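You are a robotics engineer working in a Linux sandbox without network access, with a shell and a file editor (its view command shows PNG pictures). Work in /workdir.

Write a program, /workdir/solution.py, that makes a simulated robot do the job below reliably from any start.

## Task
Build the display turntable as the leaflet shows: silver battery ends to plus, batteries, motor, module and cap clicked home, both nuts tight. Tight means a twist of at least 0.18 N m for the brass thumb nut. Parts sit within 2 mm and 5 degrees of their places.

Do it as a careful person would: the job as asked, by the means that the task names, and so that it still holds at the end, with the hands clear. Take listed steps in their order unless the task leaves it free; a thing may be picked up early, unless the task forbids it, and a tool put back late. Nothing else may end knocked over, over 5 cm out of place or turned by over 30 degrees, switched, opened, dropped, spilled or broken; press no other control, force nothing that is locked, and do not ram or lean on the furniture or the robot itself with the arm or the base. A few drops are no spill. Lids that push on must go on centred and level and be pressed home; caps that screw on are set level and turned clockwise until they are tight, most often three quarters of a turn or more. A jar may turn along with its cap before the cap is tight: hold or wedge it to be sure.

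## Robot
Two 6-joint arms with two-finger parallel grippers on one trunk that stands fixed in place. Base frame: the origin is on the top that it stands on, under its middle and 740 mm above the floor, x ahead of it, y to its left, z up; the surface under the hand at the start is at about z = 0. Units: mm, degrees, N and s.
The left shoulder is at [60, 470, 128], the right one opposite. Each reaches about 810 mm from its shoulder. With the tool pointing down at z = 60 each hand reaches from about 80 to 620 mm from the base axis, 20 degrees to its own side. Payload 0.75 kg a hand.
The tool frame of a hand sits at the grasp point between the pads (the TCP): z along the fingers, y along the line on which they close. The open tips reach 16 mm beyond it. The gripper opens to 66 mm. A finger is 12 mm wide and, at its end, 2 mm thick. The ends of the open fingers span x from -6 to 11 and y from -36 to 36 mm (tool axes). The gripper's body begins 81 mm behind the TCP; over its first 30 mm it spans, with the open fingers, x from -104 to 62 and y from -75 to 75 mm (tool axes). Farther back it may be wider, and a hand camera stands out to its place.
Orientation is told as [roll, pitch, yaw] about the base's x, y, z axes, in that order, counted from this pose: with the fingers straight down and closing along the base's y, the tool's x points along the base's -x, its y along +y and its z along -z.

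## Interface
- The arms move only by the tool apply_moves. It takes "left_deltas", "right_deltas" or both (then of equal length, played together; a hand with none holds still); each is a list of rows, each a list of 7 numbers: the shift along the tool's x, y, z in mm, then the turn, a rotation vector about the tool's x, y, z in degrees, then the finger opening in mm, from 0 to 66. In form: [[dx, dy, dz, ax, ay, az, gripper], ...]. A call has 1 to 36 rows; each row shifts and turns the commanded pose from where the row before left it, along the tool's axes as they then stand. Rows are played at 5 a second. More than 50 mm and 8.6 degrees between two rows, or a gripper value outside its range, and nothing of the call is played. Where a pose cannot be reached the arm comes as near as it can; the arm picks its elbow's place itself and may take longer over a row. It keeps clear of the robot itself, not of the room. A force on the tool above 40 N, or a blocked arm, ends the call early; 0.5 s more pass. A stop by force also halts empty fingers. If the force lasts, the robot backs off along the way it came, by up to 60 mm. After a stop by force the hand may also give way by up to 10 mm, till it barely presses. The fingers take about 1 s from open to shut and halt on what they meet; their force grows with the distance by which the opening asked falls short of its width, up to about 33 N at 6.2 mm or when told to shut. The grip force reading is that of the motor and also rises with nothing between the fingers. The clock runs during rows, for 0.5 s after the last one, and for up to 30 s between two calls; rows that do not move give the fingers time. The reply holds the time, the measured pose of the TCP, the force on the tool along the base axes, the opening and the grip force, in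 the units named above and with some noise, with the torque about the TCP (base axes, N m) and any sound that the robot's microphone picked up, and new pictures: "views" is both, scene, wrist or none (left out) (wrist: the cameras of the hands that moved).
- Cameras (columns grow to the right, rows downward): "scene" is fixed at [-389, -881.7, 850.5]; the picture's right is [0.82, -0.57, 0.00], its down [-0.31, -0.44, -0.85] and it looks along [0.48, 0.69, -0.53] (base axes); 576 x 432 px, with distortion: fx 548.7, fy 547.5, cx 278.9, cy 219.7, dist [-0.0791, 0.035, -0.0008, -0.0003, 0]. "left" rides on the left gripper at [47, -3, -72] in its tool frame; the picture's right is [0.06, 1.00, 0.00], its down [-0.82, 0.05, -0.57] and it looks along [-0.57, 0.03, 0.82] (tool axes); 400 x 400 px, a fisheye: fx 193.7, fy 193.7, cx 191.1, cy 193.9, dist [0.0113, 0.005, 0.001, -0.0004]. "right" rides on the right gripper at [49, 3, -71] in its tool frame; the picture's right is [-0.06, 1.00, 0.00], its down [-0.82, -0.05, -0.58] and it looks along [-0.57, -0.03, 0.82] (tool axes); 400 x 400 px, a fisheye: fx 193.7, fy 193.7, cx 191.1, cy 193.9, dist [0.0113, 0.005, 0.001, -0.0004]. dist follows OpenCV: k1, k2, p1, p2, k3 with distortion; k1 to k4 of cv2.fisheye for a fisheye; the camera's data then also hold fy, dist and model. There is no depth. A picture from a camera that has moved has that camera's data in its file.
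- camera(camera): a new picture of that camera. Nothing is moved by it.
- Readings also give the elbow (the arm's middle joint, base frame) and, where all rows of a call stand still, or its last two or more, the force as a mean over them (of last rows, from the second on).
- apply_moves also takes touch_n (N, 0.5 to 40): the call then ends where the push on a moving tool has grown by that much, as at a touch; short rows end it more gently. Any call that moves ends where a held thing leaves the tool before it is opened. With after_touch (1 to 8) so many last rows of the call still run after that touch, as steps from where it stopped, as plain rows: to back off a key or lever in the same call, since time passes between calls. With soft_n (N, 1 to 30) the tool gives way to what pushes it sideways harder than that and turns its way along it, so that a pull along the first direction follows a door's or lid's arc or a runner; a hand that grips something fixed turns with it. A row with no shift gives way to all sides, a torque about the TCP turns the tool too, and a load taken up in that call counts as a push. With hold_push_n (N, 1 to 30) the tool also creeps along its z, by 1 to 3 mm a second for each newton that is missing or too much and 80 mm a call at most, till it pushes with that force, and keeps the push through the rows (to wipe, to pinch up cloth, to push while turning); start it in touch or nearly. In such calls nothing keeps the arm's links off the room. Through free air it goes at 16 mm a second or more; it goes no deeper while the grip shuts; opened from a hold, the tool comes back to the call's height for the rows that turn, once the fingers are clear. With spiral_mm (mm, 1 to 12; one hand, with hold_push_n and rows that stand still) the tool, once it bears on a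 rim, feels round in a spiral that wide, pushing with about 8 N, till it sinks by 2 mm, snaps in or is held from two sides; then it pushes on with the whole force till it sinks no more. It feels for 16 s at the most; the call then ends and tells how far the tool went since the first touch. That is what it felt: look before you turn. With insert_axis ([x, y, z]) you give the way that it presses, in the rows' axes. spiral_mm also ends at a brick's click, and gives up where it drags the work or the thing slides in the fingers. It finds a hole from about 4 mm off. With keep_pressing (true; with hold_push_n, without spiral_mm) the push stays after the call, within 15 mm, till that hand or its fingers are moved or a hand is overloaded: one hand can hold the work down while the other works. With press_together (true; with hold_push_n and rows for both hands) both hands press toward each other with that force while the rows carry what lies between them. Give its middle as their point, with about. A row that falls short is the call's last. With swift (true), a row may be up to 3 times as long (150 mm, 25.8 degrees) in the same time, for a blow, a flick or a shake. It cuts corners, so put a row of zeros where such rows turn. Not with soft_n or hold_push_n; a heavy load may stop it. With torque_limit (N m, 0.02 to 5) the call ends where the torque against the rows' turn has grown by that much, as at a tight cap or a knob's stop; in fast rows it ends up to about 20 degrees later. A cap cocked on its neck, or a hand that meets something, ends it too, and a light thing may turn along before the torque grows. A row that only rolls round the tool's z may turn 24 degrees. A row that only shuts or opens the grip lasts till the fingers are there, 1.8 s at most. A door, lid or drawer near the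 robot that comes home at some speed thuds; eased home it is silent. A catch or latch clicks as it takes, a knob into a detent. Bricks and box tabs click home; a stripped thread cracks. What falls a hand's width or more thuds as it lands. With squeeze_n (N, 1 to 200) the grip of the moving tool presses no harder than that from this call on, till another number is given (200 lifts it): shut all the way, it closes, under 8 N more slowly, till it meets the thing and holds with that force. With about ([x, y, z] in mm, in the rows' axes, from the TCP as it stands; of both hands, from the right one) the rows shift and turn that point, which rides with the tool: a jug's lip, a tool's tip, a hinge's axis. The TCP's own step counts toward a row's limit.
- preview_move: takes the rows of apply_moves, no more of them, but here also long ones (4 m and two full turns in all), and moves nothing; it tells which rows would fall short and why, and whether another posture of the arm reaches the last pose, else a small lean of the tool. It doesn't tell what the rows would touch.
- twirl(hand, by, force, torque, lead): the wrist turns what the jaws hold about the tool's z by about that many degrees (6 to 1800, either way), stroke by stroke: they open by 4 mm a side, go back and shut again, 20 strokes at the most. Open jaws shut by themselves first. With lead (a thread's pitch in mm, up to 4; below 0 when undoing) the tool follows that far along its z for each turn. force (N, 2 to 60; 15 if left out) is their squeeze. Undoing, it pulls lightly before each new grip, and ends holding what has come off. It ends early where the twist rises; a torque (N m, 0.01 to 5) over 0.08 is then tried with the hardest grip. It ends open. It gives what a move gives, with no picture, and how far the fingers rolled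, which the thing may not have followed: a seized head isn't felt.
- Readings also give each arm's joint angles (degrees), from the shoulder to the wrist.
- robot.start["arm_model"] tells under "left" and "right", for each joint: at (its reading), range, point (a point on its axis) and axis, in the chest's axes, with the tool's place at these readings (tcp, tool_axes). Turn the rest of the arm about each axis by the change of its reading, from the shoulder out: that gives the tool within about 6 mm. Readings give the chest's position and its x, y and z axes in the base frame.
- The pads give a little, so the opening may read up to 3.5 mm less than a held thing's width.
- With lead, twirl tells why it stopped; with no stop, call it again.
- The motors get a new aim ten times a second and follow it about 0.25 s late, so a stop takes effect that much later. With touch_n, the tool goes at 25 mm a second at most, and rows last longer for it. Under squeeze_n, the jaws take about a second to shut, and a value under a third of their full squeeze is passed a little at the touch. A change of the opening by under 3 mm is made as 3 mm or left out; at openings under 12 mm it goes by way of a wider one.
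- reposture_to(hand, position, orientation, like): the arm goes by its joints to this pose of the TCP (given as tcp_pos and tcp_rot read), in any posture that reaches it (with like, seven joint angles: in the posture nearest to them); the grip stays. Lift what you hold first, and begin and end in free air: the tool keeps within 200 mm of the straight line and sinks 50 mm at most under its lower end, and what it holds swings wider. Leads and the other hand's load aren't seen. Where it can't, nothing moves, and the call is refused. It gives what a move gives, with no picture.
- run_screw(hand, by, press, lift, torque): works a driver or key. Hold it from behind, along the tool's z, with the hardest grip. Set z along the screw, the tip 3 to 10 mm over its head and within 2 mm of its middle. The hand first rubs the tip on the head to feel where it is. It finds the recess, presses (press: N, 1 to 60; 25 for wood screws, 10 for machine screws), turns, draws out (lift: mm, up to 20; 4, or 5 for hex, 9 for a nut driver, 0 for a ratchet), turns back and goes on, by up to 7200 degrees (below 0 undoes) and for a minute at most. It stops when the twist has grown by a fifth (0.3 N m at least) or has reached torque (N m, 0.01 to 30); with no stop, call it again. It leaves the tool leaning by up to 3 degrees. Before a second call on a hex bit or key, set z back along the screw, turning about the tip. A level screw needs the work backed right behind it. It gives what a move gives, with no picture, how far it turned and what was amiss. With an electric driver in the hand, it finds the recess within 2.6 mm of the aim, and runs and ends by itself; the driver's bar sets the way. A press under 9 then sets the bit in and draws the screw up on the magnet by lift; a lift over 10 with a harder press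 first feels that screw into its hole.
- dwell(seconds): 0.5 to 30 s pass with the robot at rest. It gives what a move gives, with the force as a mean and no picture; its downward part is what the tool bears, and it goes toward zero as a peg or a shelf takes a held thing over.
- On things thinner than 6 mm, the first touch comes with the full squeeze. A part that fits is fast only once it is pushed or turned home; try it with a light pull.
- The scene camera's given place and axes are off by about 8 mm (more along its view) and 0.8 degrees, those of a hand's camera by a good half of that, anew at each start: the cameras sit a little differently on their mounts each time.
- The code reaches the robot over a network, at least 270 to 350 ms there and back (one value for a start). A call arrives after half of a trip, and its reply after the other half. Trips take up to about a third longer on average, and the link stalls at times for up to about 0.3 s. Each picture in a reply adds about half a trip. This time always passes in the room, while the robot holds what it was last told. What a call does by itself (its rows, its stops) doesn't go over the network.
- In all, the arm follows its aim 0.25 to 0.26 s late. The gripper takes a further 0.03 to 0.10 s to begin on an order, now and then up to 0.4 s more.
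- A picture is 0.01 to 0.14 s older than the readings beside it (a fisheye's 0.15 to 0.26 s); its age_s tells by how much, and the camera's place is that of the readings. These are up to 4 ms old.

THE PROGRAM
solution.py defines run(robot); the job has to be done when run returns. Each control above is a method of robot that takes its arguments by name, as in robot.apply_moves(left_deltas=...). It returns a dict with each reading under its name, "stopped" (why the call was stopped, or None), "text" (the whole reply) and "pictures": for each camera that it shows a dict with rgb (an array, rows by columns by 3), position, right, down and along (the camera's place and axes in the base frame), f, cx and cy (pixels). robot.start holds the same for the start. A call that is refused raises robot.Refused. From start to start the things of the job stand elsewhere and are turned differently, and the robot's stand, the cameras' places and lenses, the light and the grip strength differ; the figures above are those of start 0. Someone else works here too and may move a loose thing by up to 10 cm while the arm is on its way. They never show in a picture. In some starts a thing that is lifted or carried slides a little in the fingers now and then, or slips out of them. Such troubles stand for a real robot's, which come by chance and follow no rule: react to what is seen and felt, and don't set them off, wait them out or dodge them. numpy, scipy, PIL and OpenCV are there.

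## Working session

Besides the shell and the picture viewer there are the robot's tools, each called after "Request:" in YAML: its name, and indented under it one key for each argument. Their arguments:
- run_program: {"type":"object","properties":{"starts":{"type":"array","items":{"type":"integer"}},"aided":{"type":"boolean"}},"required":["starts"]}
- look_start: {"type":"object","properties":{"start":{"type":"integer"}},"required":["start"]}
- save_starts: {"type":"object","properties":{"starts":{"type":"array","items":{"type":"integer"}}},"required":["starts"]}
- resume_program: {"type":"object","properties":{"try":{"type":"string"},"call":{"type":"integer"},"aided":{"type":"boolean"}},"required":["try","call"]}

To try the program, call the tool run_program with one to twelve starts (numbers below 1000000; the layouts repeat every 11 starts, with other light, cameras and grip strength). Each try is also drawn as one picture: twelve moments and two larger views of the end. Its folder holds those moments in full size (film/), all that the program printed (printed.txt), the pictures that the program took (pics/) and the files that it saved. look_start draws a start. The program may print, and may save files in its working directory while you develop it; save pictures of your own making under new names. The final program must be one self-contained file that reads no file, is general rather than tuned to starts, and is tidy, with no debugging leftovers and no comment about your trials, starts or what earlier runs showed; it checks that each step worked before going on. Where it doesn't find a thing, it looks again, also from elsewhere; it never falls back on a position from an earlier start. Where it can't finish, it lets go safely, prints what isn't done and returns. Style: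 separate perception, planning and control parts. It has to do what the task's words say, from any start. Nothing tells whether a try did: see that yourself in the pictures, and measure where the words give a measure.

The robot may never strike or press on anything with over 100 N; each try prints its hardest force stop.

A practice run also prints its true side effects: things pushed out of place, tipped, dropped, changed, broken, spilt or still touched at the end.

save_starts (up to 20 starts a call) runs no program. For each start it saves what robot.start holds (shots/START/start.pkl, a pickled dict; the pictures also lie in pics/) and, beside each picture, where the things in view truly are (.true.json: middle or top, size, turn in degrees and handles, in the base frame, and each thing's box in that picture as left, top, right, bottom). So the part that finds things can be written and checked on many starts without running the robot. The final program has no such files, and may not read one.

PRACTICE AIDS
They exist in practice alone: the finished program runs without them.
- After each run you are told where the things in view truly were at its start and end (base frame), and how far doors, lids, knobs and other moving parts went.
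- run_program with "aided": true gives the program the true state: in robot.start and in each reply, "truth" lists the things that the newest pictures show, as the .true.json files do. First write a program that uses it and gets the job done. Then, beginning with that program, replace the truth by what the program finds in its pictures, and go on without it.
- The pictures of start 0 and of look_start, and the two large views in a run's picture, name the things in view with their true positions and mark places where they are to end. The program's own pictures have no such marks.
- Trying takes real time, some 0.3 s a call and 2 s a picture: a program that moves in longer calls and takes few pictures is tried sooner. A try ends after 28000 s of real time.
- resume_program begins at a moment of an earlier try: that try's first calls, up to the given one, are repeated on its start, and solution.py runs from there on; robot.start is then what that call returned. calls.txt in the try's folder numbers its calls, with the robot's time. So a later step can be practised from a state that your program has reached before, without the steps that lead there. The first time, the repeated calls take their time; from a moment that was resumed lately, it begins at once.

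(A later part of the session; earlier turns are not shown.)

```bash
cd /workdir; cat src/00_head.py src/10_geometry.py src/15_chain.py
```

```text
"""Builds the display turntable.

The file has five parts: geometry, the kit and its workplace, perception, planning and control.
"""

import copy
import itertools
from contextlib import suppress
from dataclasses import dataclass
from functools import cached_property, lru_cache

import cv2
import numpy as np
from scipy.spatial.transform import Rotation


class Trouble(Exception):
    """A step did not work out."""


class ChassisMoved(Trouble):
    """The chassis has to be searched for."""


class Stopped(Trouble):
    """The robot ended a move early."""
# =====================================================================================
# Geometry (mm, degrees; a pose is a 4 x 4 matrix)
# =====================================================================================

X, Y, Z = np.eye(3)
RAD = np.pi / 180
POINTING_DOWN = np.diag([-1.0, 1.0, -1.0])


def unit(v):
    v = np.asarray(v, float)
    return v / (np.linalg.norm(v, axis=-1, keepdims=True) + 1e-12)


def length(v):
    return float(np.linalg.norm(v))


def ramp(values, none, full):
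    return np.clip((values - none) / (full - none), 0, 1)


def wrap(angle, period=360.0):
    return (angle + period / 2) % period - period / 2


def turn(vector):
    """Rotation matrix of a rotation vector."""
    return cv2.Rodrigues(np.asarray(vector, float) * RAD)[0]


def turn_of(matrix):
    """Rotation vector of a rotation matrix."""
    return Rotation.from_matrix(matrix).as_rotvec(degrees=True)


def turn_between(a, b):
    """The smallest rotation that takes direction a to direction b."""
    axis = np.cross(a, b)
    if length(axis) < 1e-9:
        axis = np.cross(a, X if abs(unit(a)[0]) < 0.9 else Y)
    return turn(unit(axis) * angle_between(a, b))


def angle_between(a, b):
    return float(np.arctan2(length(np.cross(a, b)), np.dot(a, b)) / RAD)


def heading(v):
    return float(np.arctan2(v[1], v[0]) / RAD)


def pose(rotation=np.eye(3), position=(0, 0, 0)):
    matrix = np.eye(4)
    matrix[:3, :3], matrix[:3, 3] = rotation, position
    return matrix


def shift(x, y, z):
    return pose(position=(x, y, z))


def spin(angle):
    return pose(turn(Z * angle))


def pitch(angle):
    return pose(turn(Y * angle))


def moved(frame, vector):
    return pose(frame[:3, :3], frame[:3, 3] + vector)


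def inverse(frame):
    return pose(frame[:3, :3].T, -frame[:3, :3].T @ frame[:3, 3])


def carry(frame, points):
    return np.asarray(points, float) @ frame[:3, :3].T + frame[:3, 3]


def nudge(step):
    """Pose of a six-vector: a shift, then a rotation vector."""
    return pose(turn(step[3:]), step[:3])


def gap(a, b):
    """The six-vector that leads from pose a to pose b, in a's axes."""
    relative = inverse(a) @ b
    return np.r_[relative[:3, 3], turn_of(relative[:3, :3])]


def tilt_of(frame):
    return angle_between(frame[:3, 2], Z)


def levelled(frame):
    return shift(*frame[:3, 3]) @ spin(heading(frame[:3, 0]))


def circle(count):
    angles = np.arange(count) * 2 * np.pi / count
    return np.c_[np.cos(angles), np.sin(angles), np.zeros(count)]


class Solid:
    """An upright rod, a box or a ball.

    `edges` names the edges that show well in pictures: t(op), s(ide), b(ottom); with o only
    those that lie on the outline. A solid without height is a mark on a face.
    """

    def __init__(self, kind, x, y, low, high, size, edges, clear=False):
        self.kind, self.edges, self.clear = kind, edges, clear
        self.centre = np.array([x, y, (low + high) / 2], float)
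        self.half = np.array([size[0] / 2, size[1] / 2, max((high - low) / 2, 0.01)])
        self.is_mark = high == low

    def rims(self, spacing):
        """Points on the sharp edges: rows of (point, tangent, one face normal, the other)."""
        rows = []
        if self.kind == "rod":
            out = circle(int(np.clip(2 * np.pi * self.half[0] / spacing, 12, 90)))
            for letter, up in (("t", Z), ("b", -Z)):
                if letter in self.edges:
                    rows += [(self.centre + self.half * (n + up), np.cross(Z, n), up, n)
                             for n in out]
        elif self.kind == "box":
            for along, across, up in ((X, Y, Z), (Y, X, Z), (Z, X, Y)):
                reach = self.half @ along
                count = int(np.clip(2 * reach / spacing, 2, 45))
                places = np.linspace(-1, 1, count) * max(reach - 1.2, reach / 2)
                for a, b in itertools.product((1, -1), repeat=2):
                    if ("s" if along is Z else "t" if b > 0 else "b") in self.edges:
                        start = self.centre + self.half * (a * across + b * up)
                        rows += [(start + s * along, along, b * up, a * across) for s in places]
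        return np.array(rows).reshape(-1, 4, 3)

    def flanks(self, eye, spacing):
        """Points where the rounded surface turns away from the eye, in the same form."""
        to_eye, radius = eye - self.centre, self.half[0]
        if self.kind == "ball":
            sine = min(radius / length(to_eye), 0.99)
            ring = circle(32) @ turn_between(Z, to_eye).T
            out = ring * np.sqrt(1 - sine ** 2) + unit(to_eye) * sine
            return np.stack([self.centre + radius * out, np.cross(unit(to_eye), ring), out, out], 1)
        distance = length(to_eye[:2])
        if self.kind != "rod" or "s" not in self.edges or distance < 1.5 * radius:
            return np.zeros((0, 4, 3))
        count = max(2, int(2 * self.half[2] / spacing))
        heights = np.linspace(-1, 1, count)[:, None] * (self.half[2] - 0.8) * Z
        angles = heading(to_eye) * RAD + np.array([1, -1]) * np.arccos(radius / distance)
        out = np.repeat(np.c_[np.cos(angles), np.sin(angles), [0, 0]], count, axis=0)
        points = self.centre + radius * out + np.tile(heights, (2, 1))
        return np.stack([points, np.broadcast_to(Z, out.shape), out, out], 1)

    def skin(self):
        """A few points that span the solid."""
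        count = int(np.clip(self.half[0] * 0.8, 8, 32))
        if self.kind == "box":
            ring = circle(8 * (count // 8))
            ring /= abs(ring).max(1, keepdims=True)
        else:
            ring = circle(count)
        return np.vstack([self.centre + self.half * (ring + up) for up in (Z, -Z)])


def rod(diameter, low, high, at=(0, 0), edges="tsb"):
    return Solid("rod", *at, low, high, (diameter, diameter), edges)


def box(size, low, high, at=(0, 0), edges="tsb", clear=False):
    return Solid("box", *at, low, high, size, edges, clear)


class Shape:
    """A rigid set of solids.

    `grain` is the blur in mm that evens out its teeth, `swell` how much larger it may look.
    """

    def __init__(self, solids, spacing=1.5, grain=0.0, swell=0.15):
        self.solids, self.spacing, self.grain, self.swell = solids, spacing, grain, swell + 0.25 * grain
        rims = [solid.rims(spacing) for solid in solids]
        self.rims = np.concatenate(rims)
        self.rim_owner = np.repeat(np.arange(len(solids)), [len(r) for r in rims])
        self.is_mark = np.array([s.is_mark for s in solids])
        self.outline_only = np.array(["o" in s.edges for s in solids])
        self.bodies = np.flatnonzero(~self.is_mark)
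        self.centres = np.array([s.centre for s in solids])[self.bodies, None]
        self.halves = np.array([s.half for s in solids])[self.bodies, None]
        self.round_axes = np.array([[s.kind != "box", s.kind != "box", s.kind == "ball"]
                                    for s in solids])[self.bodies, None]
        self.opaque = np.array([not s.clear for s in solids])[self.bodies, None]
        self.skin = np.vstack([solids[k].skin() for k in self.bodies])

    def contour(self, eye):
        """Edge points seen from the eye: points, tangents, outward directions, solids."""
        front = np.einsum("nfk,nk->nf", self.rims[:, 2:], eye - self.rims[:, 0]) > 0
        seen = np.where(self.outline_only[self.rim_owner], front[:, 0] ^ front[:, 1],
                        front[:, 0] | (front[:, 1] & ~self.is_mark[self.rim_owner]))
        flanks = [solid.flanks(eye, self.spacing) for solid in self.solids]
        rows = np.concatenate([self.rims[seen]] + flanks)
        owner = np.r_[self.rim_owner[seen],
                      np.repeat(np.arange(len(flanks)), [len(f) for f in flanks])]
        entry = self.entries(eye, rows[:, 0], 0.3)
        entry[self.bodies[:, None] == owner] = np.inf
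        free = entry.min(0) > 1 - 2.0 / np.linalg.norm(rows[:, 0] - eye, axis=1)
        rows, owner = rows[free], owner[free]
        outward = rows[:, 3] + rows[:, 2] * ~self.is_mark[owner, None]
        return rows[:, 0], rows[:, 1], outward, owner

    def entries(self, eye, points, margin=0.0):
        """For each body, the share of the way from the eye to each point where it is met."""
        half = self.halves + margin
        start, way = (eye - self.centres) / half, (points - eye) / half
        way = np.where(abs(way) < 1e-9, 1e-9, way)
        one, other = (-1 - start) / way, (1 - start) / way
        enter, leave = np.minimum(one, other).max(-1), np.maximum(one, other).min(-1)
        start, way = start * self.round_axes, way * self.round_axes
        a, b = (way * way).sum(-1) + 1e-12, (way * start).sum(-1)
        root = np.sqrt(np.maximum(b * b - a * ((start * start).sum(-1) - 1), 0))
        enter, leave = np.maximum(enter, (-b - root) / a), np.minimum(leave, (root - b) / a)
        return np.where((leave > enter) & (leave > 0) & self.opaque, enter, np.inf)

    def hides(self, eye, points, margin):
        entry = self.entries(eye, points, margin).min(0)
        return entry < 1 - 2.0 * margin / np.linalg.norm(points - eye, axis=1)

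    def distance(self, points):
        """Signed distance of each point from the shape."""
        offset = abs(points - self.centres)
        radial = np.linalg.norm(offset * self.round_axes, axis=-1, keepdims=True)
        excess = np.where(self.round_axes, [0, -1e3, -1e3] + radial, offset) - self.halves
        outside = np.linalg.norm(np.maximum(excess, 0), axis=-1)
        return (outside + np.minimum(excess.max(-1), 0)).min(0)


class LaidShape:
    """A shape laid on its side: its z points along x, at that height over the ground."""

    def __init__(self, shape, height):
        self.shape, self.grain, self.swell = shape, shape.grain, shape.swell
        self.frame = shift(0, 0, height) @ pitch(90)
        self.back = inverse(self.frame)
        self.skin = carry(self.frame, shape.skin)

    def contour(self, eye):
        points, tangents, outward, owner = self.shape.contour(carry(self.back, eye))
        axes = self.frame[:3, :3].T
        return carry(self.frame, points), tangents @ axes, outward @ axes, owner

    def hides(self, eye, points, margin):
        return self.shape.hides(carry(self.back, eye), carry(self.back, points), margin)

    def distance(self, points):
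        return self.shape.distance(carry(self.back, points))


class Fingers:
    """The two wedge-shaped fingers, in the tool's frame."""

    # Cross-sections: z, least and greatest x, and inner and outer y beyond half the opening.
    SECTIONS = np.array([[16.0, -1.6, 8.6, -0.1, 1.5],
                         [-24.0, -16.7, 16.2, 4.2, 19.5],
                         [-48.0, -23.0, 29.0, 3.5, 27.0],
                         [-70.0, -24.0, 29.0, 3.0, 29.0]])
    TIP_Z = 16.0
    PAD = np.array([1.5, 0.0, 12.0])  # the point between them that takes a part's middle
    TIP = np.array([3.5, 0.0, TIP_Z])  # the point with which they press when shut
    grain, swell = 0.0, 0.001

    def __init__(self, opening):
        self.opening = opening

    def section(self, z):
        table = self.SECTIONS[::-1]
        low_x, high_x, inner, outer = (np.interp(z, table[:, 0], table[:, k]) for k in range(1, 5))
        return low_x, high_x, inner + self.opening / 2, outer + self.opening / 2

    def hides(self, eye, points, margin):
        z = np.r_[np.arange(16.0 + margin / 2, -24, -1.5), np.arange(-24.0, -70, -1.5)][:, None]
        low_x, high_x, inner, outer = self.section(z)
        way = points - eye
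        share = (z - eye[2]) / np.where(abs(way[:, 2]) < 1e-6, 1e-6, way[:, 2])
        x, y = eye[0] + share * way[:, 0], abs(eye[1] + share * way[:, 1])
        grow = margin * np.clip(share, 0.4, 1)
        inside = (x > low_x - grow) & (x < high_x + grow) & (y > inner - grow) & (y < outer + grow)
        return (inside & (share > 0) & (share < 1)).any(0)

    def contour(self, eye):
        """The outline of the fingers' ends, in the form that Shape.contour gives."""
        rows = []
        for side in (1, -1):
            corners = np.array([(x, side * y, z) for z in self.SECTIONS[:2, 0]
                                for x in self.section(z)[:2] for y in self.section(z)[2:]])
            seen = corners - eye
            hull = cv2.convexHull(np.float32(seen[:, :2] / seen[:, 2:]), returnPoints=False).ravel()
            for a, b in zip(hull, np.roll(hull, 1)):
                edge = corners[b] - corners[a]
                if min(a, b) < 4 and length(edge) > 5:
                    shares = np.linspace(0.1, 0.9 if length(edge) < 20 else 0.8, 14)
                    points = corners[a] + (shares if a < 4 else 1 - shares)[:, None] * edge
                    rows += [(p, unit(edge), p - corners.mean(0)) for p in points]
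        rows = np.array(rows)
        return rows[:, 0], rows[:, 1], rows[:, 2], np.zeros(len(rows), int)

    def surface(self):
        """Points on the fingers, for clearance checks."""
        points = []
        for z in np.r_[np.arange(16.0, -10, -4), np.arange(-14.0, -71, -7)]:
            low_x, high_x, inner, outer = self.section(z)
            xs, ys = (np.linspace(a, b, int((b - a) / 7) + 2)
                      for a, b in ((min(low_x, -5), high_x), (inner, outer)))
            points += [(x, side * y, z) for side in (1, -1) for x in xs for y in ys
                       if x in xs[[0, -1]] or y in ys[[0, -1]]]
        return np.array(points)
JOINTS = [0, 1, 3, 4, 5, 6]


class Chain:
    """An arm's kinematics."""

    WAIST_FRICTION = 0.23  # degrees

    def __init__(self, start, side):
        model = start["arm_model"][side]
        chest = np.array(start["chest position"], float)
        self.rest = np.array(model["at"], float)[JOINTS]
        self.limits = np.array(model["range"], float)[JOINTS]
        self.points = np.array(model["point"], float)[JOINTS] + chest
        self.axes = unit(np.array(model["axis"], float)[JOINTS])
        self.tool = pose(Rotation.from_matrix(np.array(model["tool_axes"]).T).as_matrix(),
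                         np.array(model["tcp"]) + chest)
        self.base = np.eye(4)
        self.clockwise = np.eye(6)[5] * np.sign(self.axes[5] @ self.tool[:3, 2])
        self.wrist = carry(inverse(self.tool), self.points[4])
        self.span = length(self.points[2] - self.shoulder) + length(self.points[4] - self.points[2])

    @property
    def shoulder(self):
        return self.points[1]

    def relocate(self, change):
        """Corrects where the arm stands."""
        self.base, self.tool = change @ self.base, change @ self.tool
        self.points, self.axes = carry(change, self.points), self.axes @ change[:3, :3].T

    def links(self, joints):
        """The joints' axes and points, and the tool's pose."""
        rotation, offset = np.eye(3), np.zeros(3)
        axes, points = np.empty((6, 3)), np.empty((6, 3))
        for k in range(6):
            axes[k], points[k] = rotation @ self.axes[k], rotation @ self.points[k] + offset
            rotation = rotation @ turn(self.axes[k] * (joints[k] - self.rest[k]))
            offset = points[k] - rotation @ self.points[k]
        return axes, points, pose(rotation, offset) @ self.tool

    def forward(self, joints):
        return self.links(joints)[2]

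    def jacobian(self, joints, point=(0, 0, 0)):
        """Shift of a point of the tool, and the tool's turn, per degree of each joint."""
        axes, points, tool = self.links(joints)
        return np.vstack([np.cross(axes, carry(tool, point) - points).T * RAD, axes.T]), tool

    def elbow_corners(self, joints):
        """The outer corners of the bent upper arm."""
        axes, points, _ = self.links(joints)
        upward = turn(axes[1] * -12.2) @ unit(points[2] - points[1])
        return points[1] + 317 * upward + np.outer((70, -70), axes[1])

    def stretch(self, frame):
        """The share of its full length that the arm needs for that pose."""
        return length(carry(frame, self.wrist) - self.shoulder) / self.span

    def inverse(self, frame, seed=None):
        """Joint angles for a pose, or None if it is out of reach."""
        if self.stretch(frame) > 0.998:
            return None
        joints = self._seed(frame) if seed is None else np.array(seed, float)
        for _ in range(25):
            jacobian, tool = self.jacobian(joints)
            error = np.r_[frame[:3, 3] - tool[:3, 3], turn_of(frame[:3, :3] @ tool[:3, :3].T)]
            if abs(error).max() < 2e-3:
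                joints[5] = wrap(joints[5]) if seed is None else joints[5]
                return joints
            step = np.linalg.lstsq(jacobian, error, rcond=None)[0]
            joints = joints + step * min(1.0, 25 / abs(step).max())
        return None

    def refine(self, frame, joints):
        """Joint angles for a pose that these ones nearly give."""
        exact = self.inverse(frame, joints)
        return joints if exact is None else exact

    def dead_band(self, joints):
        """How far the motors' aims lead joints that rest: the middle of that band, and half its width."""
        axes, points, _ = self.links(joints)
        elbow, wrist = np.cross(points[[2, 4]] - self.shoulder, -Z) @ axes[1]
        return (np.array([0, -wrist / 400, (elbow - wrist) / 450, 0, 0, 0]),
                np.array([self.WAIST_FRICTION, 0.11 + wrist / 830, 0.36, 0, 0, 0.18]))

    def holding(self, joints, motion=0.0):
        """The motors' aim that holds these joint angles, or brings the joints there by that motion."""
        sag, friction = self.dead_band(joints)
        return joints + sag + friction * np.clip(motion / 0.1, -1, 1)

    def _seed(self, frame):
        bearing = heading(carry(frame, self.wrist) - self.shoulder)
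        joints = np.array([bearing * self.axes[0, 2], 15.0, 85.0, 0.0, 80.0, 0.0])
        axes, _, tool = self.links(joints)
        level = turn_between(frame[:3, 2], tool[:3, 2]) @ frame[:3, 0]
        joints[5] = np.arctan2(np.cross(tool[:3, 0], level) @ axes[5], tool[:3, 0] @ level) / RAD
        return joints
```

```bash
cd /workdir; cat src/20_kit.py src/25_workplace.py
```

```text
# =====================================================================================
# The kit: its parts, their places as the leaflet shows them, and the workplace
# =====================================================================================

BOARD_TOP = 10.0
BOARD_SIZE = np.array([300.0, 800.0])
DECK = 19.0
POST_TOP = 68.0
STUD_TOP = 83.0
STUDS = [(-58.0, 78.0), (58.0, -78.0)]
HOLDERS = [(18.0, 61.1), (-20.0, 61.1)]
SOCKET = (54.0, 19.8)
MOTOR_RING = (-36.2, -10.0)
SHAFTS = {"white": (-28.45, -40.05, 39.0), "yellow": (-1.0, -54.55, 44.0),
          "blue": (18.0, -30.0, 49.0), "red": (0.0, 0.0, 54.0)}
PIN_LENGTH = 16.0


def chassis_shape():
    paint = DECK + 0.15
    solids = [box((150.3, 190.4), 13, 18.2, edges="tsbo"),
              box((22.6, 36.3), paint, paint, SOCKET, "t"),
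              box((18.6, 32.3), paint, paint, SOCKET, "t"),
              rod(8.9, paint, paint, (SOCKET[0], SOCKET[1] - 8.1), "t"),
              rod(32, DECK, DECK + 8.3, MOTOR_RING, "")]
    for x, y in HOLDERS:
        solids += [box((8.7, 8.7), paint, paint, (x, 26.6), "t"),
                   box((12.8, 52), DECK, 22.6, (x, y), "")]
        solids += [box((14.6, 3), DECK, 35, (x, y + end), "tso") for end in (27.8, -27.8)]
        solids += [box((21, 6.3), DECK, 30.2, (x, y + end), "") for end in (18, -18)]
    for x, y, top in SHAFTS.values():
        solids += [rod(8.8, DECK, top, (x, y)), rod(4, top, top + PIN_LENGTH, (x, y), "")]
    for x, y in itertools.product((58, -58), (78, -78)):
        solids.append(rod(11.75, DECK, POST_TOP, (x, y), "ts"))
    solids += [rod(6, POST_TOP, STUD_TOP, at, "") for at in STUDS]
    return Shape(solids, spacing=2.5, swell=0.001)


CHASSIS = chassis_shape()

PLATE_TOP = POST_TOP + 4
SEATS = 51.3 * circle(12)[[3, 7, 11], :2]
PLATE_HOLES = [(78.0, 58.0), (-78.0, -58.0)]


def plate_shape():
    solids = [box((190, 150), 0, 3, edges="tbo", clear=True), rod(40, 3, 14.5, edges="tb"),
              rod(16, 14.5, 14.5, edges="t")]
    solids += [rod(19.6, 3, 6, at, "t") for at in SEATS] + [rod(14, 6, 6, at, "t") for at in SEATS]
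    return Shape(solids, spacing=2.5)


def ring(radius, height):
    return radius * circle(8) + height * Z


@dataclass(frozen=True, eq=False)
class Kind:
    """A kind of part. Its frame stands at the middle of its underside."""
    name: str
    shape: Shape
    spots: dict           # points of it by their paint; it is searched for by the first paint
    patch: float          # radius of the patch of that paint
    width: float          # between the jaws
    tips: float           # height of the fingertips when it is gripped
    guide: float          # height over its seat at which it meets what it goes on
    overhang: float = 0   # how much higher than that the shaft stands which it goes over
    length: float = 0     # along x, if it is long and so has only four sides to be gripped by
    symmetry: int = 24    # in so many turns it fits its seat
    crown: tuple = None   # where it is pressed, if it has to click home
    marks: Shape = None   # what shows more sharply between the jaws than its outline

    @property
    def paint(self):
        return next(iter(self.spots))

    @property
    def patch_middle(self):
        return np.mean(self.spots[self.paint], 0)

    @property
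    def clicks(self):
        return self.crown is not None

    @property
    def is_round(self):
        return self.symmetry > 1

    @property
    def grip_turns(self):
        return 4 if self.length else 24

    @property
    def tolerance(self):
        """How far off its seat it may seem to be in pictures, as a six-vector."""
        return (5, 5, 5, 180, 180, 180) if self.name == "ball" else (2.5, 2.5, 3, 5, 5, 5)

    @property
    def radius(self):
        return np.linalg.norm(self.shape.skin[:, :2], axis=1).max()

    @property
    def height(self):
        return self.shape.skin[:, 2].max()

    def tipped(self, tilt):
        """Its pose when it is tipped about its y, and touches the ground with its middle over the origin."""
        frame = pitch(tilt) @ shift(0, 0, -self.height / 2)
        return moved(frame, -carry(frame, self.shape.skin)[:, 2].min() * Z)

    def span(self, grip):
        """Its width between the jaws of a hand at that pose in its frame."""
        return self.length if self.length and abs(grip[0, 1]) > 0.7 else self.width


def gear(paint, diameter, name):
    bore = rod(4.2, 14, 14, edges="t")
    shape = Shape([rod(diameter, 0, 3.8, edges="tbo"), rod(13, 3.8, 14, edges="t"), bore], grain=1.0)
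    return Kind(name, shape, {paint: ring(16, 3.8)}, 24, 13, 5.5, PIN_LENGTH,
                marks=Shape([rod(13, 3.8, 14, edges=""), bore], spacing=0.6))


RED_SHAFT = [rod(13.6, 3.6, 31, edges="ts"), rod(11, 31, 48.7, edges=""), rod(5, 48.7, 58, edges="ts")]
SQUARE_SHAFT = Shape([box((8.8, 8.8), 31, 48.7, edges="ts"), RED_SHAFT[-1]])

BATTERY = Kind(
    "battery", LaidShape(Shape([rod(14, -24.3, 8.8), rod(14, 8.8, 24.4, edges="ts")]), 7),
    {"green": [(-18, 0, 7), (-8, 0, 7), (2, 0, 7)], "pale": [(15, 0, 7), (19, 0, 7)]},
    10, 14, 3.6, 8, length=49.5, symmetry=1, crown=(0, 0, 14))
MODULE = Kind(
    "module", Shape([box((31.7, 17.7), 0, 14.6), rod(9.9, 14.6, 17.5, (8, 0), "t")]),
    {"teal": [(x, y, 12) for x in (-10, -3) for y in (-4, 4)], "pale": [(8, 0, 17.5)]},
    13, 18, 4.5, 7, length=32, symmetry=1, crown=(-7, 0, 14.6))
MOTOR = Kind(
    "motor", Shape([rod(24.6, 0, 18), rod(14.2, 18, 25, edges="t")]),
    {"yellow": ring(3.5, 25), "pale": ring(10, 18)}, 7, 25, 12, 9, crown=(0, 0, 25))
WHITE = gear("pale", 47.8, "white gear")
YELLOW = gear("yellow", 47.5, "yellow gear")
BLUE = gear("blue", 49.35, "blue gear")
RED = Kind(
    "red gear", Shape([rod(56.6, 0, 3.6, edges="tbo"), *RED_SHAFT], grain=0.5),
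    {"red": ring(19, 3.6)}, 28, 14, 15, PIN_LENGTH, marks=Shape(RED_SHAFT[1:], spacing=0.6))
PLATE = Kind(
    "top plate", plate_shape(), {"black": ring(14, 14.5)}, 20, 40, 4.5, 15,
    overhang=29, symmetry=1)
NUT = Kind(
    "nut", Shape([rod(25.5, 4.2, 13), rod(6.6, 13, 13, edges="t"), rod(14, 0, 4.2, edges="")]),
    {"yellow": ring(8, 13)}, 13, 26, 4.0, STUD_TOP - PLATE_TOP)
BALL = Kind(
    "ball", Shape([Solid("ball", 0, 0, 1.75, 12.25, (10.5, 10.5), "")]),
    {"pale": ring(2, 7)}, 5.5, 14, 3.8, 4)
PLATTER = Kind(
    "platter", Shape([rod(139.7, 0, 5, edges="tbo"), rod(131.8, 5, 5, edges="t"),
                      rod(119.6, 5, 5, edges="t"), rod(34.3, 5, 16.5, edges="t"),
                      box((10.1, 10.1), 16.5, 16.5, edges="t")], spacing=2.0),
    {"black": ring(42, 5), "pale": ring(63, 5)}, 60, 34, 6.5, 18, overhang=9, symmetry=4)
CAP = Kind("cap", Shape([rod(21, 0, 13.5)]), {"pale": ring(5, 13.5)}, 11, 22, 4.0, 10,
           crown=(0, 0, 13.5))

PLATE_SEAT = shift(0, 0, PLATE_TOP - 3) @ spin(-90)
LEAFLET = [
    *((BATTERY, shift(x, y, 23.2) @ spin(-90)) for x, y in HOLDERS),
    (MODULE, shift(*SOCKET, DECK) @ spin(-90)),
    (MOTOR, shift(*MOTOR_RING, DECK)),
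    *((kind, shift(x, y, top + 1))
      for kind, (x, y, top) in zip((WHITE, YELLOW, BLUE, RED), SHAFTS.values())),
    (PLATE, PLATE_SEAT),
    *((NUT, shift(x, y, PLATE_TOP)) for x, y in STUDS),
    *((BALL, PLATE_SEAT @ shift(x, y, 3)) for x, y in SEATS),
    (PLATTER, shift(0, 0, PLATE_TOP + 14)),
    (CAP, shift(0, 0, PLATE_TOP + 30.5)),
]
MAT = Shape([box(BOARD_SIZE, 0, BOARD_TOP)])
LEAFLET_STAND = Shape([box((100, 440), -60, 330, (50, 0))])
STAND_PLACE = shift(170, 0, 0) @ pitch(31)  # from the mat's middle
WALL = 640.0                                # to the left of the mat's middle
MAST = Shape([rod(90, 0, 600)])
PEDESTAL = Shape([rod(206, 0, 80), rod(70, 80, 150)])
ROBOT_BODY = [(MAST, np.eye(4)), (PEDESTAL, shift(60, 470, 0)), (PEDESTAL, shift(60, -470, 0))]
GROUND_DOUBT = 2.5


@dataclass(eq=False)
class Part:
    kind: Kind
    pose: np.ndarray
    score: float = 1.0

    @property
    def position(self):
        return self.pose[:3, 3]

    @property
    def middle(self):
        return carry(self.pose, self.kind.patch_middle)

    @property
    def has_tumbled(self):
        return tilt_of(self.pose) > 65

    def overlaps(self, other):
        return length((self.middle - other.middle)[:2]) < max(self.kind.patch, other.kind.patch, 9) + 3


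class Workplace:
    """Where everything is, as last seen."""

    def __init__(self, chassis):
        self.chassis = self.mat = chassis
        self.loose, self.built = [], []
        self.mishaps = []  # poses of a hand at which a grip has failed

    def move_chassis(self, chassis):
        for part in self.built:
            part.pose = chassis @ inverse(self.chassis) @ part.pose
        self.chassis = chassis

    def note(self, parts):
        """Takes in new sightings, in place of what was thought to lie there."""
        self.loose = [old for old in self.loose if not any(map(old.overlaps, parts))] + parts

    def add_built(self, part):
        self.built.append(part)
        self.loose = [other for other in self.loose if self.needed(other.kind)]

    def forget(self, part):
        self.loose = [other for other in self.loose if other is not part]

    def needed(self, kind):
        """How many parts of a kind are still to be fitted."""
        return sum(k is kind for k, _ in LEAFLET) - sum(part.kind is kind for part in self.built)

    def candidates(self, kind):
        """The best sightings of a kind, as many as are needed."""
        parts = [part for part in self.loose if part.kind is kind]
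        return sorted(parts, key=lambda part: -part.score)[:self.needed(kind)]

    def floor(self, points):
        on_mat = (abs(carry(inverse(self.mat), points)[..., :2]) < BOARD_SIZE / 2).all(-1)
        return BOARD_TOP * on_mat

    def from_wall(self, points):
        return WALL - carry(inverse(self.mat), points)[..., 1]

    def could_lie_at(self, point):
        """Whether a point is on the open bench, off the leaflet and the robot's own feet."""
        x, y, _ = carry(inverse(self.mat), point)
        on_bench = 40 < point[0] and x < 330 and -560 < y < WALL - 15
        on_leaflet = x > 162 and abs(y) < 228
        on_robot = any(shape.distance(carry(inverse(frame), [point * (X + Y)])) < 4 for shape, frame in ROBOT_BODY)
        return on_bench and not on_leaflet and not on_robot

    def assembly(self):
        return [(CHASSIS, self.chassis)] + [(part.kind.shape, part.pose) for part in self.built]

    def landmark(self):
        """What shows best where the chassis stands: the uppermost large thing of the assembly."""
        return [(shape, frame) for shape, frame in self.assembly() if shape.skin[:, 0].max() > 50][-1]

    def furniture(self):
        return [(LEAFLET_STAND, self.mat @ STAND_PLACE), *ROBOT_BODY]

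    def room(self, points, but=None):
        """How far each point is from the nearest thing, up to 40 mm."""
        distance = np.minimum(self.from_wall(points), 40.0)
        loose = [(part.kind.shape, part.pose) for part in self.loose if part is not but]
        for shape, frame in self.assembly() + self.furniture() + loose:
            local = carry(inverse(frame), points)
            near = ((local > shape.skin.min(0) - 40) & (local < shape.skin.max(0) + 40)).all(1)
            if near.any():
                distance[near] = np.minimum(distance[near], shape.distance(local[near]))
        return distance

    def from_ground(self, points):
        local = carry(inverse(self.mat), points)
        return np.minimum(local[:, 2], MAT.distance(local))

    def distance(self, points, but=None):
        """How far each point is from the nearest thing or the ground."""
        return np.minimum(self.room(points, but), self.from_ground(points + GROUND_DOUBT * Z))
```

```bash
cd /workdir; cat src/30_perception.py
```

```text
# =====================================================================================
# Perception
# =====================================================================================

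# Hues as log(red / green) + i log(blue / green), counted from the mat's; with the least
# share of its full hue at which a paint is taken for itself.
GREY, WOOD = 0.09 - 0.09j, 0.29 - 0.42j
HUES = {"green": (-0.43 - 0.44j, 0.25), "teal": (-0.7 - 0.04j, 0.22), "blue": (-0.29 + 0.44j, 0.3),
        "red": (1.0 - 0.18j, 0.3), "yellow": (0.3 - 1.1j, 0.55)}


def camera_pose(shot):
    axes = np.array([shot["right"], shot["down"], shot["along"]], float).T
    return pose(Rotation.from_matrix(axes).as_matrix(), shot["position"])


class Picture:
    """A picture of a hand's fisheye camera, with where the hand was."""

    def __init__(self, shot, joints, opening, calibration):
        self.rgb = np.asarray(shot["rgb"])
        self.focal = np.array([shot["f"], shot.get("fy", shot["f"])])
        self.middle = np.array([shot["cx"], shot["cy"]])
        self.bend = np.r_[np.asarray(shot["dist"], float)[3::-1], 1.0]
        self.joints, self.fingers, self._slopes = joints, Fingers(opening), {}
        self.calibration = calibration
        self.locate(calibration)

    def locate(self, calibration):
        self.hand = calibration.hand(self.joints)
        self.camera = self.hand @ calibration.mount
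        self.eye = self.camera[:3, 3]

    def from_hand(self):
        """The same picture in the hand's own frame."""
        view = copy.copy(self)
        view.hand, view.camera = np.eye(4), inverse(self.hand) @ self.camera
        view.eye = view.camera[:3, 3]
        return view

    def pixels(self, points):
        """Pixels of points that are given in the camera's frame."""
        radius = np.hypot(points[..., 0], points[..., 1])
        angle = np.arctan2(radius, points[..., 2])
        scale = angle * np.polyval(self.bend, angle ** 2) / np.maximum(radius, 1e-9)
        return self.middle + self.focal * points[..., :2] * scale[..., None]

    def project(self, points):
        return self.pixels(carry(inverse(self.camera), points))

    def rays(self, pixels):
        flat = (np.asarray(pixels, float) - self.middle) / self.focal
        bent = angle = np.linalg.norm(flat, axis=-1, keepdims=True)
        for _ in range(5):
            angle = bent / np.polyval(self.bend, angle ** 2)
        rays = np.concatenate([unit(flat) * np.sin(angle), np.cos(angle)], -1)
        return rays @ self.camera[:3, :3].T

    def at_height(self, pixels, height):
        rays = self.rays(pixels)
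        return self.eye + rays * (height - self.eye[2]) / np.minimum(rays[..., 2:], -1e-3)

    def in_frame(self, pixels):
        size = np.array(self.rgb.shape[1::-1])
        inside = ((pixels > 3) & (pixels < size - 4)).all(-1) & (pixels[..., 1] < 0.85 * size[1])
        return inside & (np.linalg.norm(pixels - self.middle, axis=-1) < 200)

    @cached_property
    def clear(self):
        """One where the picture shows the scene, and not the fingers or the lens's rim."""
        grid = np.stack(np.meshgrid(np.arange(1, 400, 4), np.arange(1, 400, 4)), -1) + 0.5
        far = self.eye + 500 * self.rays(grid.reshape(-1, 2))
        back = inverse(self.hand)
        hidden = self.fingers.hides(carry(back, self.eye), carry(back, far), 4.0)
        clear = self.in_frame(grid) & ~hidden.reshape(grid.shape[:2])
        return cv2.resize(np.uint8(clear), self.rgb.shape[1::-1], interpolation=cv2.INTER_NEAREST)

    def plan(self, centre, size, height, scale):
        """A grid on a level plane, with rows along x, and its pixels."""
        axes = [centre[k] + (np.arange(int(size[k] / scale)) + 0.5) * scale - size[k] / 2
                for k in range(2)]
        points = np.stack([*np.meshgrid(*axes, indexing="ij"),
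                           np.full((len(axes[0]), len(axes[1])), float(height))], -1)
        return points, np.float32(self.project(points))

    def paint(self, name, pixels):
        """How much these pixels, given in rows, look like a paint: from 0 to 1."""
        rgb = cv2.remap(self.rgb, np.float32(pixels), None, cv2.INTER_LINEAR).astype(np.float32)
        tone = np.log(rgb + 4) - np.float32(self.calibration.mat_tone)
        hue = (tone[..., 0] - tone[..., 1]) + 1j * (tone[..., 2] - tone[..., 1])
        if name in HUES:
            full, least = HUES[name]
            share = (hue - GREY) / (full - GREY) * (1 + 0.5 * ramp(np.median(rgb, -1), 215, 245))
            return ramp(share.real, least, least + 0.15) * ramp(abs(np.angle(share)), 0.52, 0.32)
        share = hue / WOOD
        grey = ramp(share.real, 0.07, 0.18) * ramp(share.real, 0.8, 0.5) * ramp(abs(share.imag), 0.3, 0.18)
        if name == "black":
            return grey * ramp(tone.mean(-1), 0.0, -0.3) * ramp(share.imag, -0.03, 0.05)
        return np.maximum(grey * ramp(tone.mean(-1), -1.0, -0.65), ramp(rgb.min(-1), 215, 240))

    def shows(self, pixels):
        return cv2.remap(self.clear, np.float32(pixels), None, cv2.INTER_NEAREST) > 0

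    def slopes(self, blur):
        """Gradients of the linear light, and the gain that turns them into grey levels."""
        if blur not in self._slopes:
            light = cv2.GaussianBlur((self.rgb.astype(np.float32) / 255) ** 2.2, (0, 0), blur)
            level = cv2.GaussianBlur(light, (0, 0), 1.0).mean(2) + 0.005
            self._slopes[blur] = (cv2.Scharr(light, -1, 1, 0) / 32, cv2.Scharr(light, -1, 0, 1) / 32,
                                  255 / 2.2 * level ** (1 / 2.2 - 1) * np.hypot(1, blur - 0.5))
        return self._slopes[blur]

    def edges_near(self, pixels, normals, reach, blur):
        """For each pixel, how far along its normal an edge lies, and how sure that is."""
        steps = np.arange(-int(5 * max(reach, 1)), int(5 * max(reach, 1)) + 1) * 0.5
        line = np.float32(pixels[:, None] + steps[:, None] * normals[:, None])
        dx, dy, gain = (cv2.remap(layer, line, None, cv2.INTER_CUBIC) for layer in self.slopes(blur))
        nx, ny = np.float32(normals[:, None, :1]), np.float32(normals[:, None, 1:])
        across = np.linalg.norm(dx * nx + dy * ny, axis=2)
        along = np.linalg.norm(dy * nx - dx * ny, axis=2)
        before, here, after = across[:, :-2], across[:, 1:-1], across[:, 2:]
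        peak = (here > before) & (here >= after)
        place = steps[1:-1] + peak * 0.25 * (before - after) / np.minimum(
            before - 2 * here + after, -1e-9)
        strength = np.maximum(((across - 1.5 * along) * gain)[:, 1:-1] - 2, 0)
        weight = peak * strength / (strength + 6) * np.exp(-0.5 * (place / reach) ** 2)
        total = weight.sum(1)
        return (weight * place).sum(1) / (total + 1e-9), total / (total + 0.2)


@dataclass
class Fit:
    """A shape's pose as found in pictures."""
    pose: np.ndarray
    score: float
    information: np.ndarray
    points: int


def visible_contour(shape, frame, picture, hiders):
    """The edge points of a shape at that pose which the picture can show."""
    contour = shape.contour(carry(inverse(frame), picture.eye))
    points = carry(frame, contour[0])
    seen = picture.in_frame(picture.project(points))
    if not isinstance(shape, Fingers):
        for hider, place in [(picture.fingers, picture.hand), *hiders]:
            back = inverse(place)
            seen[seen] = ~hider.hides(carry(back, picture.eye), carry(back, points[seen]), 1.2)
    return [column[seen] for column in contour]


def edge_equations(contour, frame, picture, reach, grain=0.0):
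    """Offsets of the picture's edges from the contour, their weights and their Jacobian.

    Its columns are the pose's six-vector, and a swelling of the outline by light and shade.
    """
    points, tangents, outward = contour[:3]
    to_camera = inverse(picture.camera) @ frame
    local = carry(to_camera, points)
    pixels = picture.pixels(local)
    slopes = np.stack([picture.pixels(local + 0.1 * axis) - pixels
                       for axis in to_camera[:3, :3].T], -1) * 10
    along = unit(np.einsum("nij,nj->ni", slopes, tangents))
    normals = np.c_[-along[:, 1], along[:, 0]]
    blur = max(0.5, round(2 * grain * picture.focal[0] / length(local.mean(0))) / 2)
    offsets, weights = picture.edges_near(pixels, normals, reach, blur)
    pull = np.einsum("ni,nij->nj", normals, slopes)
    swell = np.linalg.norm(pull, axis=1) * np.sign((pull * outward).sum(1))
    return offsets, weights, np.c_[pull, np.cross(points, pull) * RAD, swell]


def fit_shape(shape, guess, pictures, spread, reaches=(3, 2, 1.4, 1, 0.8), hiders=(), start=None,
              pivot=None):
    """Moves a shape from a guess onto the edges in the pictures.

    `spread` is how far the guess may be off, along and about its own axes or those of a pivot.
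    """
    frame = guess if start is None else start
    offset = np.eye(4) if pivot is None else inverse(pivot) @ guess
    to_pivot = np.kron(np.eye(2), offset[:3, :3])
    to_pivot[:3, 3:] = np.cross(offset[:3, 3], offset[:3, :3].T).T * RAD
    prior = to_pivot.T / np.square(spread, dtype=float) @ to_pivot
    information, found = np.zeros((6, 6)), np.zeros(0)
    for reach in reaches:
        contours = [(visible_contour(shape, frame, p, hiders), p) for p in pictures]
        contours = [(contour, p) for contour, p in contours if len(contour[0]) > 5]
        if not contours:
            return Fit(frame, 0.0, np.zeros((6, 6)), 0)
        for _ in range(2):
            offsets, found, jacobian = map(np.concatenate, zip(
                *(edge_equations(contour, frame, p, reach, shape.grain) for contour, p in contours)))
            weighted = jacobian.T * found / max(reach, 1) ** 2
            normal = weighted @ jacobian
            weighted = weighted[:6] - np.outer(normal[6, :6], weighted[6]) / (normal[6, 6] + shape.swell ** -2)
            information = weighted @ jacobian[:, :6]
            back = np.kron(np.eye(2), frame[:3, :3].T @ guess[:3, :3])
            step = np.linalg.solve(information + back @ prior @ back.T,
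                                   weighted @ offsets - back @ prior @ gap(guess, frame))
            frame = frame @ nudge(step)
    return Fit(frame, float(found.mean()), information, len(found))


def chassis_guesses(picture):
    """Rough poses of the chassis: a dark deck in a pale surround, with a teal socket."""
    scale = 2.5
    points, pixels = picture.plan((350, 20), (560, 760), DECK, scale)
    rgb, clear = cv2.remap(picture.rgb, pixels, None, cv2.INTER_LINEAR), picture.shows(pixels)
    if clear.sum() < 2000:
        return []
    tone = np.log(rgb.astype(np.float32) + 8)
    bright = tone.mean(2)
    dark = np.clip((np.percentile(bright[clear], 70) - 0.22 - bright) / 0.15, -1, 1) * clear
    teal = tone[..., 1] - tone[..., 0]
    teal = cv2.GaussianBlur(np.clip((teal - cv2.medianBlur(np.uint8(np.clip(
        teal * 100 + 128, 0, 255)), 15) / np.float32(100) + 1.28) / 0.15, 0, 1) * clear, (0, 0), 3)
    grid = np.stack(np.meshgrid(*[(np.arange(121) - 60) * scale] * 2, indexing="ij"), -1)
    guesses = []
    for yaw in range(0, 360, 8):
        local = grid @ turn(Z * yaw)[:2, :2]
        beyond = (abs(local) - (75, 95)).max(-1)
        deck = np.float32((beyond < 0) & (beyond > -35)) - ((beyond > 0) & (beyond < 25))
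        socket = np.float32((abs(local - (53, 19.5)) < (12, 18)).all(-1))
        score = (cv2.filter2D(np.float32(dark), -1, deck / abs(deck).sum())
                 + 2 * cv2.filter2D(np.float32(teal), -1, socket / socket.sum()))
        best = np.unravel_index(score.argmax(), score.shape)
        guesses.append((score[best], shift(*points[best][:2], 0) @ spin(yaw)))
    return [guess for _, guess in sorted(guesses, key=lambda item: -item[0])[:4]]


def search_chassis(picture, guesses):
    """The best fit of the chassis from rough guesses, or None."""
    fits = []
    for guess in guesses:
        for step in ((0, 0), (8, 0), (-8, 0), (0, 8), (0, -8)):
            fits.append(fit_shape(CHASSIS, guess @ shift(*step, 0), [picture], (30, 30, 10, 4, 4, 8),
                                  (7, 5, 4, 3, 2, 1.4, 1, 0.8)))
            if fits[-1].score > 0.62 and fits[-1].points > 250:
                return fits[-1]
    best = max(fits, key=lambda fit: fit.score * (fit.points > 250), default=None)
    return best if best and best.score > 0.5 and best.points > 250 else None


def commonest_tone(tones):
    hues = tones - tones.mean(1, keepdims=True)
    usual = np.median(hues, 0)
    for spread in (0.1, 0.05, 0.03, 0.03):
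        weights = np.exp(-0.5 * np.square((hues - usual) / spread).sum(1)) + 1e-12
        usual = weights @ hues / weights.sum()
    return weights @ tones / weights.sum()


class Calibration:
    """What an arm's readings are off by, learnt from pictures of the chassis and the fingers.

    The unknowns are the six joints' zeros, the camera's seat, and the chassis's x, y and yaw.
    """

    SPREAD = np.array([0.01, 1.0, 1.0, 3, 3, 3, 4, 4, 4, 0.4, 0.4, 0.4, 1e3, 1e3, 1e2])

    def __init__(self, chain, mount):
        self.chain, self.given_mount = chain, mount
        self.chassis_views, self.finger_views, self.mat_samples = [], [], []
        self.mat_tone = None
        self.adopt(np.zeros(15))

    def adopt(self, values):
        self.values = values
        self.zeros = values[:6]
        self.mount = self.given_mount @ nudge(values[6:12])
        self.chassis = shift(values[12], values[13], 0) @ spin(values[14])

    def hand(self, joints):
        return self.chain.forward(joints + self.zeros)

    @staticmethod
    def _whitener(fit, noise):
        """Weights for a fit's six-vector, given noise that the picture knows nothing of."""
        cover = np.linalg.inv(fit.information + 1e-6 * np.eye(6)) + np.diag(np.square(noise))
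        return np.linalg.cholesky(np.linalg.inv(cover)).T

    def add_chassis(self, picture, fit):
        if not self.chassis_views:
            self.adopt(np.r_[self.values[:12], fit.pose[:2, 3], heading(fit.pose[:3, 0])])
        self.chassis_views.append((picture.joints, inverse(picture.camera) @ fit.pose,
                                   self._whitener(fit, [0.2] * 3 + [0.06] * 3)))
        grid = itertools.product(np.linspace(-140, 140, 29), np.linspace(-300, 300, 61), [BOARD_TOP])
        around = [point for point in grid if abs(point[0]) > 90 or abs(point[1]) > 110]
        pixels = np.float32(picture.project(carry(fit.pose, around))[None])
        colours = cv2.remap(picture.rgb, pixels, None, cv2.INTER_LINEAR)[picture.shows(pixels)]
        self.mat_samples.append(np.log(colours + 4.0))
        self.mat_tone = commonest_tone(np.vstack(self.mat_samples))

    def add_fingers(self, picture, fit):
        self.finger_views.append((inverse(picture.camera) @ fit.pose,
                                  self._whitener(fit, [0.3] * 3 + [0.3] * 3)))

    def solve(self):
        def residuals(values):
            self.adopt(values)
            parts = [values / self.SPREAD]
            for joints, seen, weights in self.chassis_views:
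                parts.append(weights @ gap(self.hand(joints) @ self.mount @ seen, self.chassis))
            for seen, weights in self.finger_views:
                parts.append(weights @ gap(self.mount @ seen, np.eye(4)))
            return np.concatenate(parts)

        values = self.values
        for round_ in range(4):
            errors = residuals(values)
            slopes = np.stack([residuals(values + 1e-3 * way) - errors
                               for way in np.eye(len(values))], 1) / 1e-3
            weights = np.ones(len(errors))
            for _ in range(4 if round_ else 1):
                step = -np.linalg.solve(slopes.T * weights @ slopes, slopes.T * weights @ errors)
                weights[len(values):] = 1 / (1 + ((errors + slopes @ step)[len(values):] / 3) ** 2)
            values = values + step
        self.adopt(values)


def find_fingers(picture):
    """Where the fingers truly are before the camera, or None."""
    starts = [picture.hand @ shift(x, y, 0) for x in (0, 4, -4) for y in (0, 4, -4)]
    fits = [fit_shape(picture.fingers, picture.hand, [picture], (5, 5, 5, 0.5, 0.5, 0.5),
                      (6, 4, 3, 2, 1.4, 1), start=start) for start in starts]
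    best = max(fits, key=lambda fit: fit.score)
    return best if best.score > 0.5 else None
```

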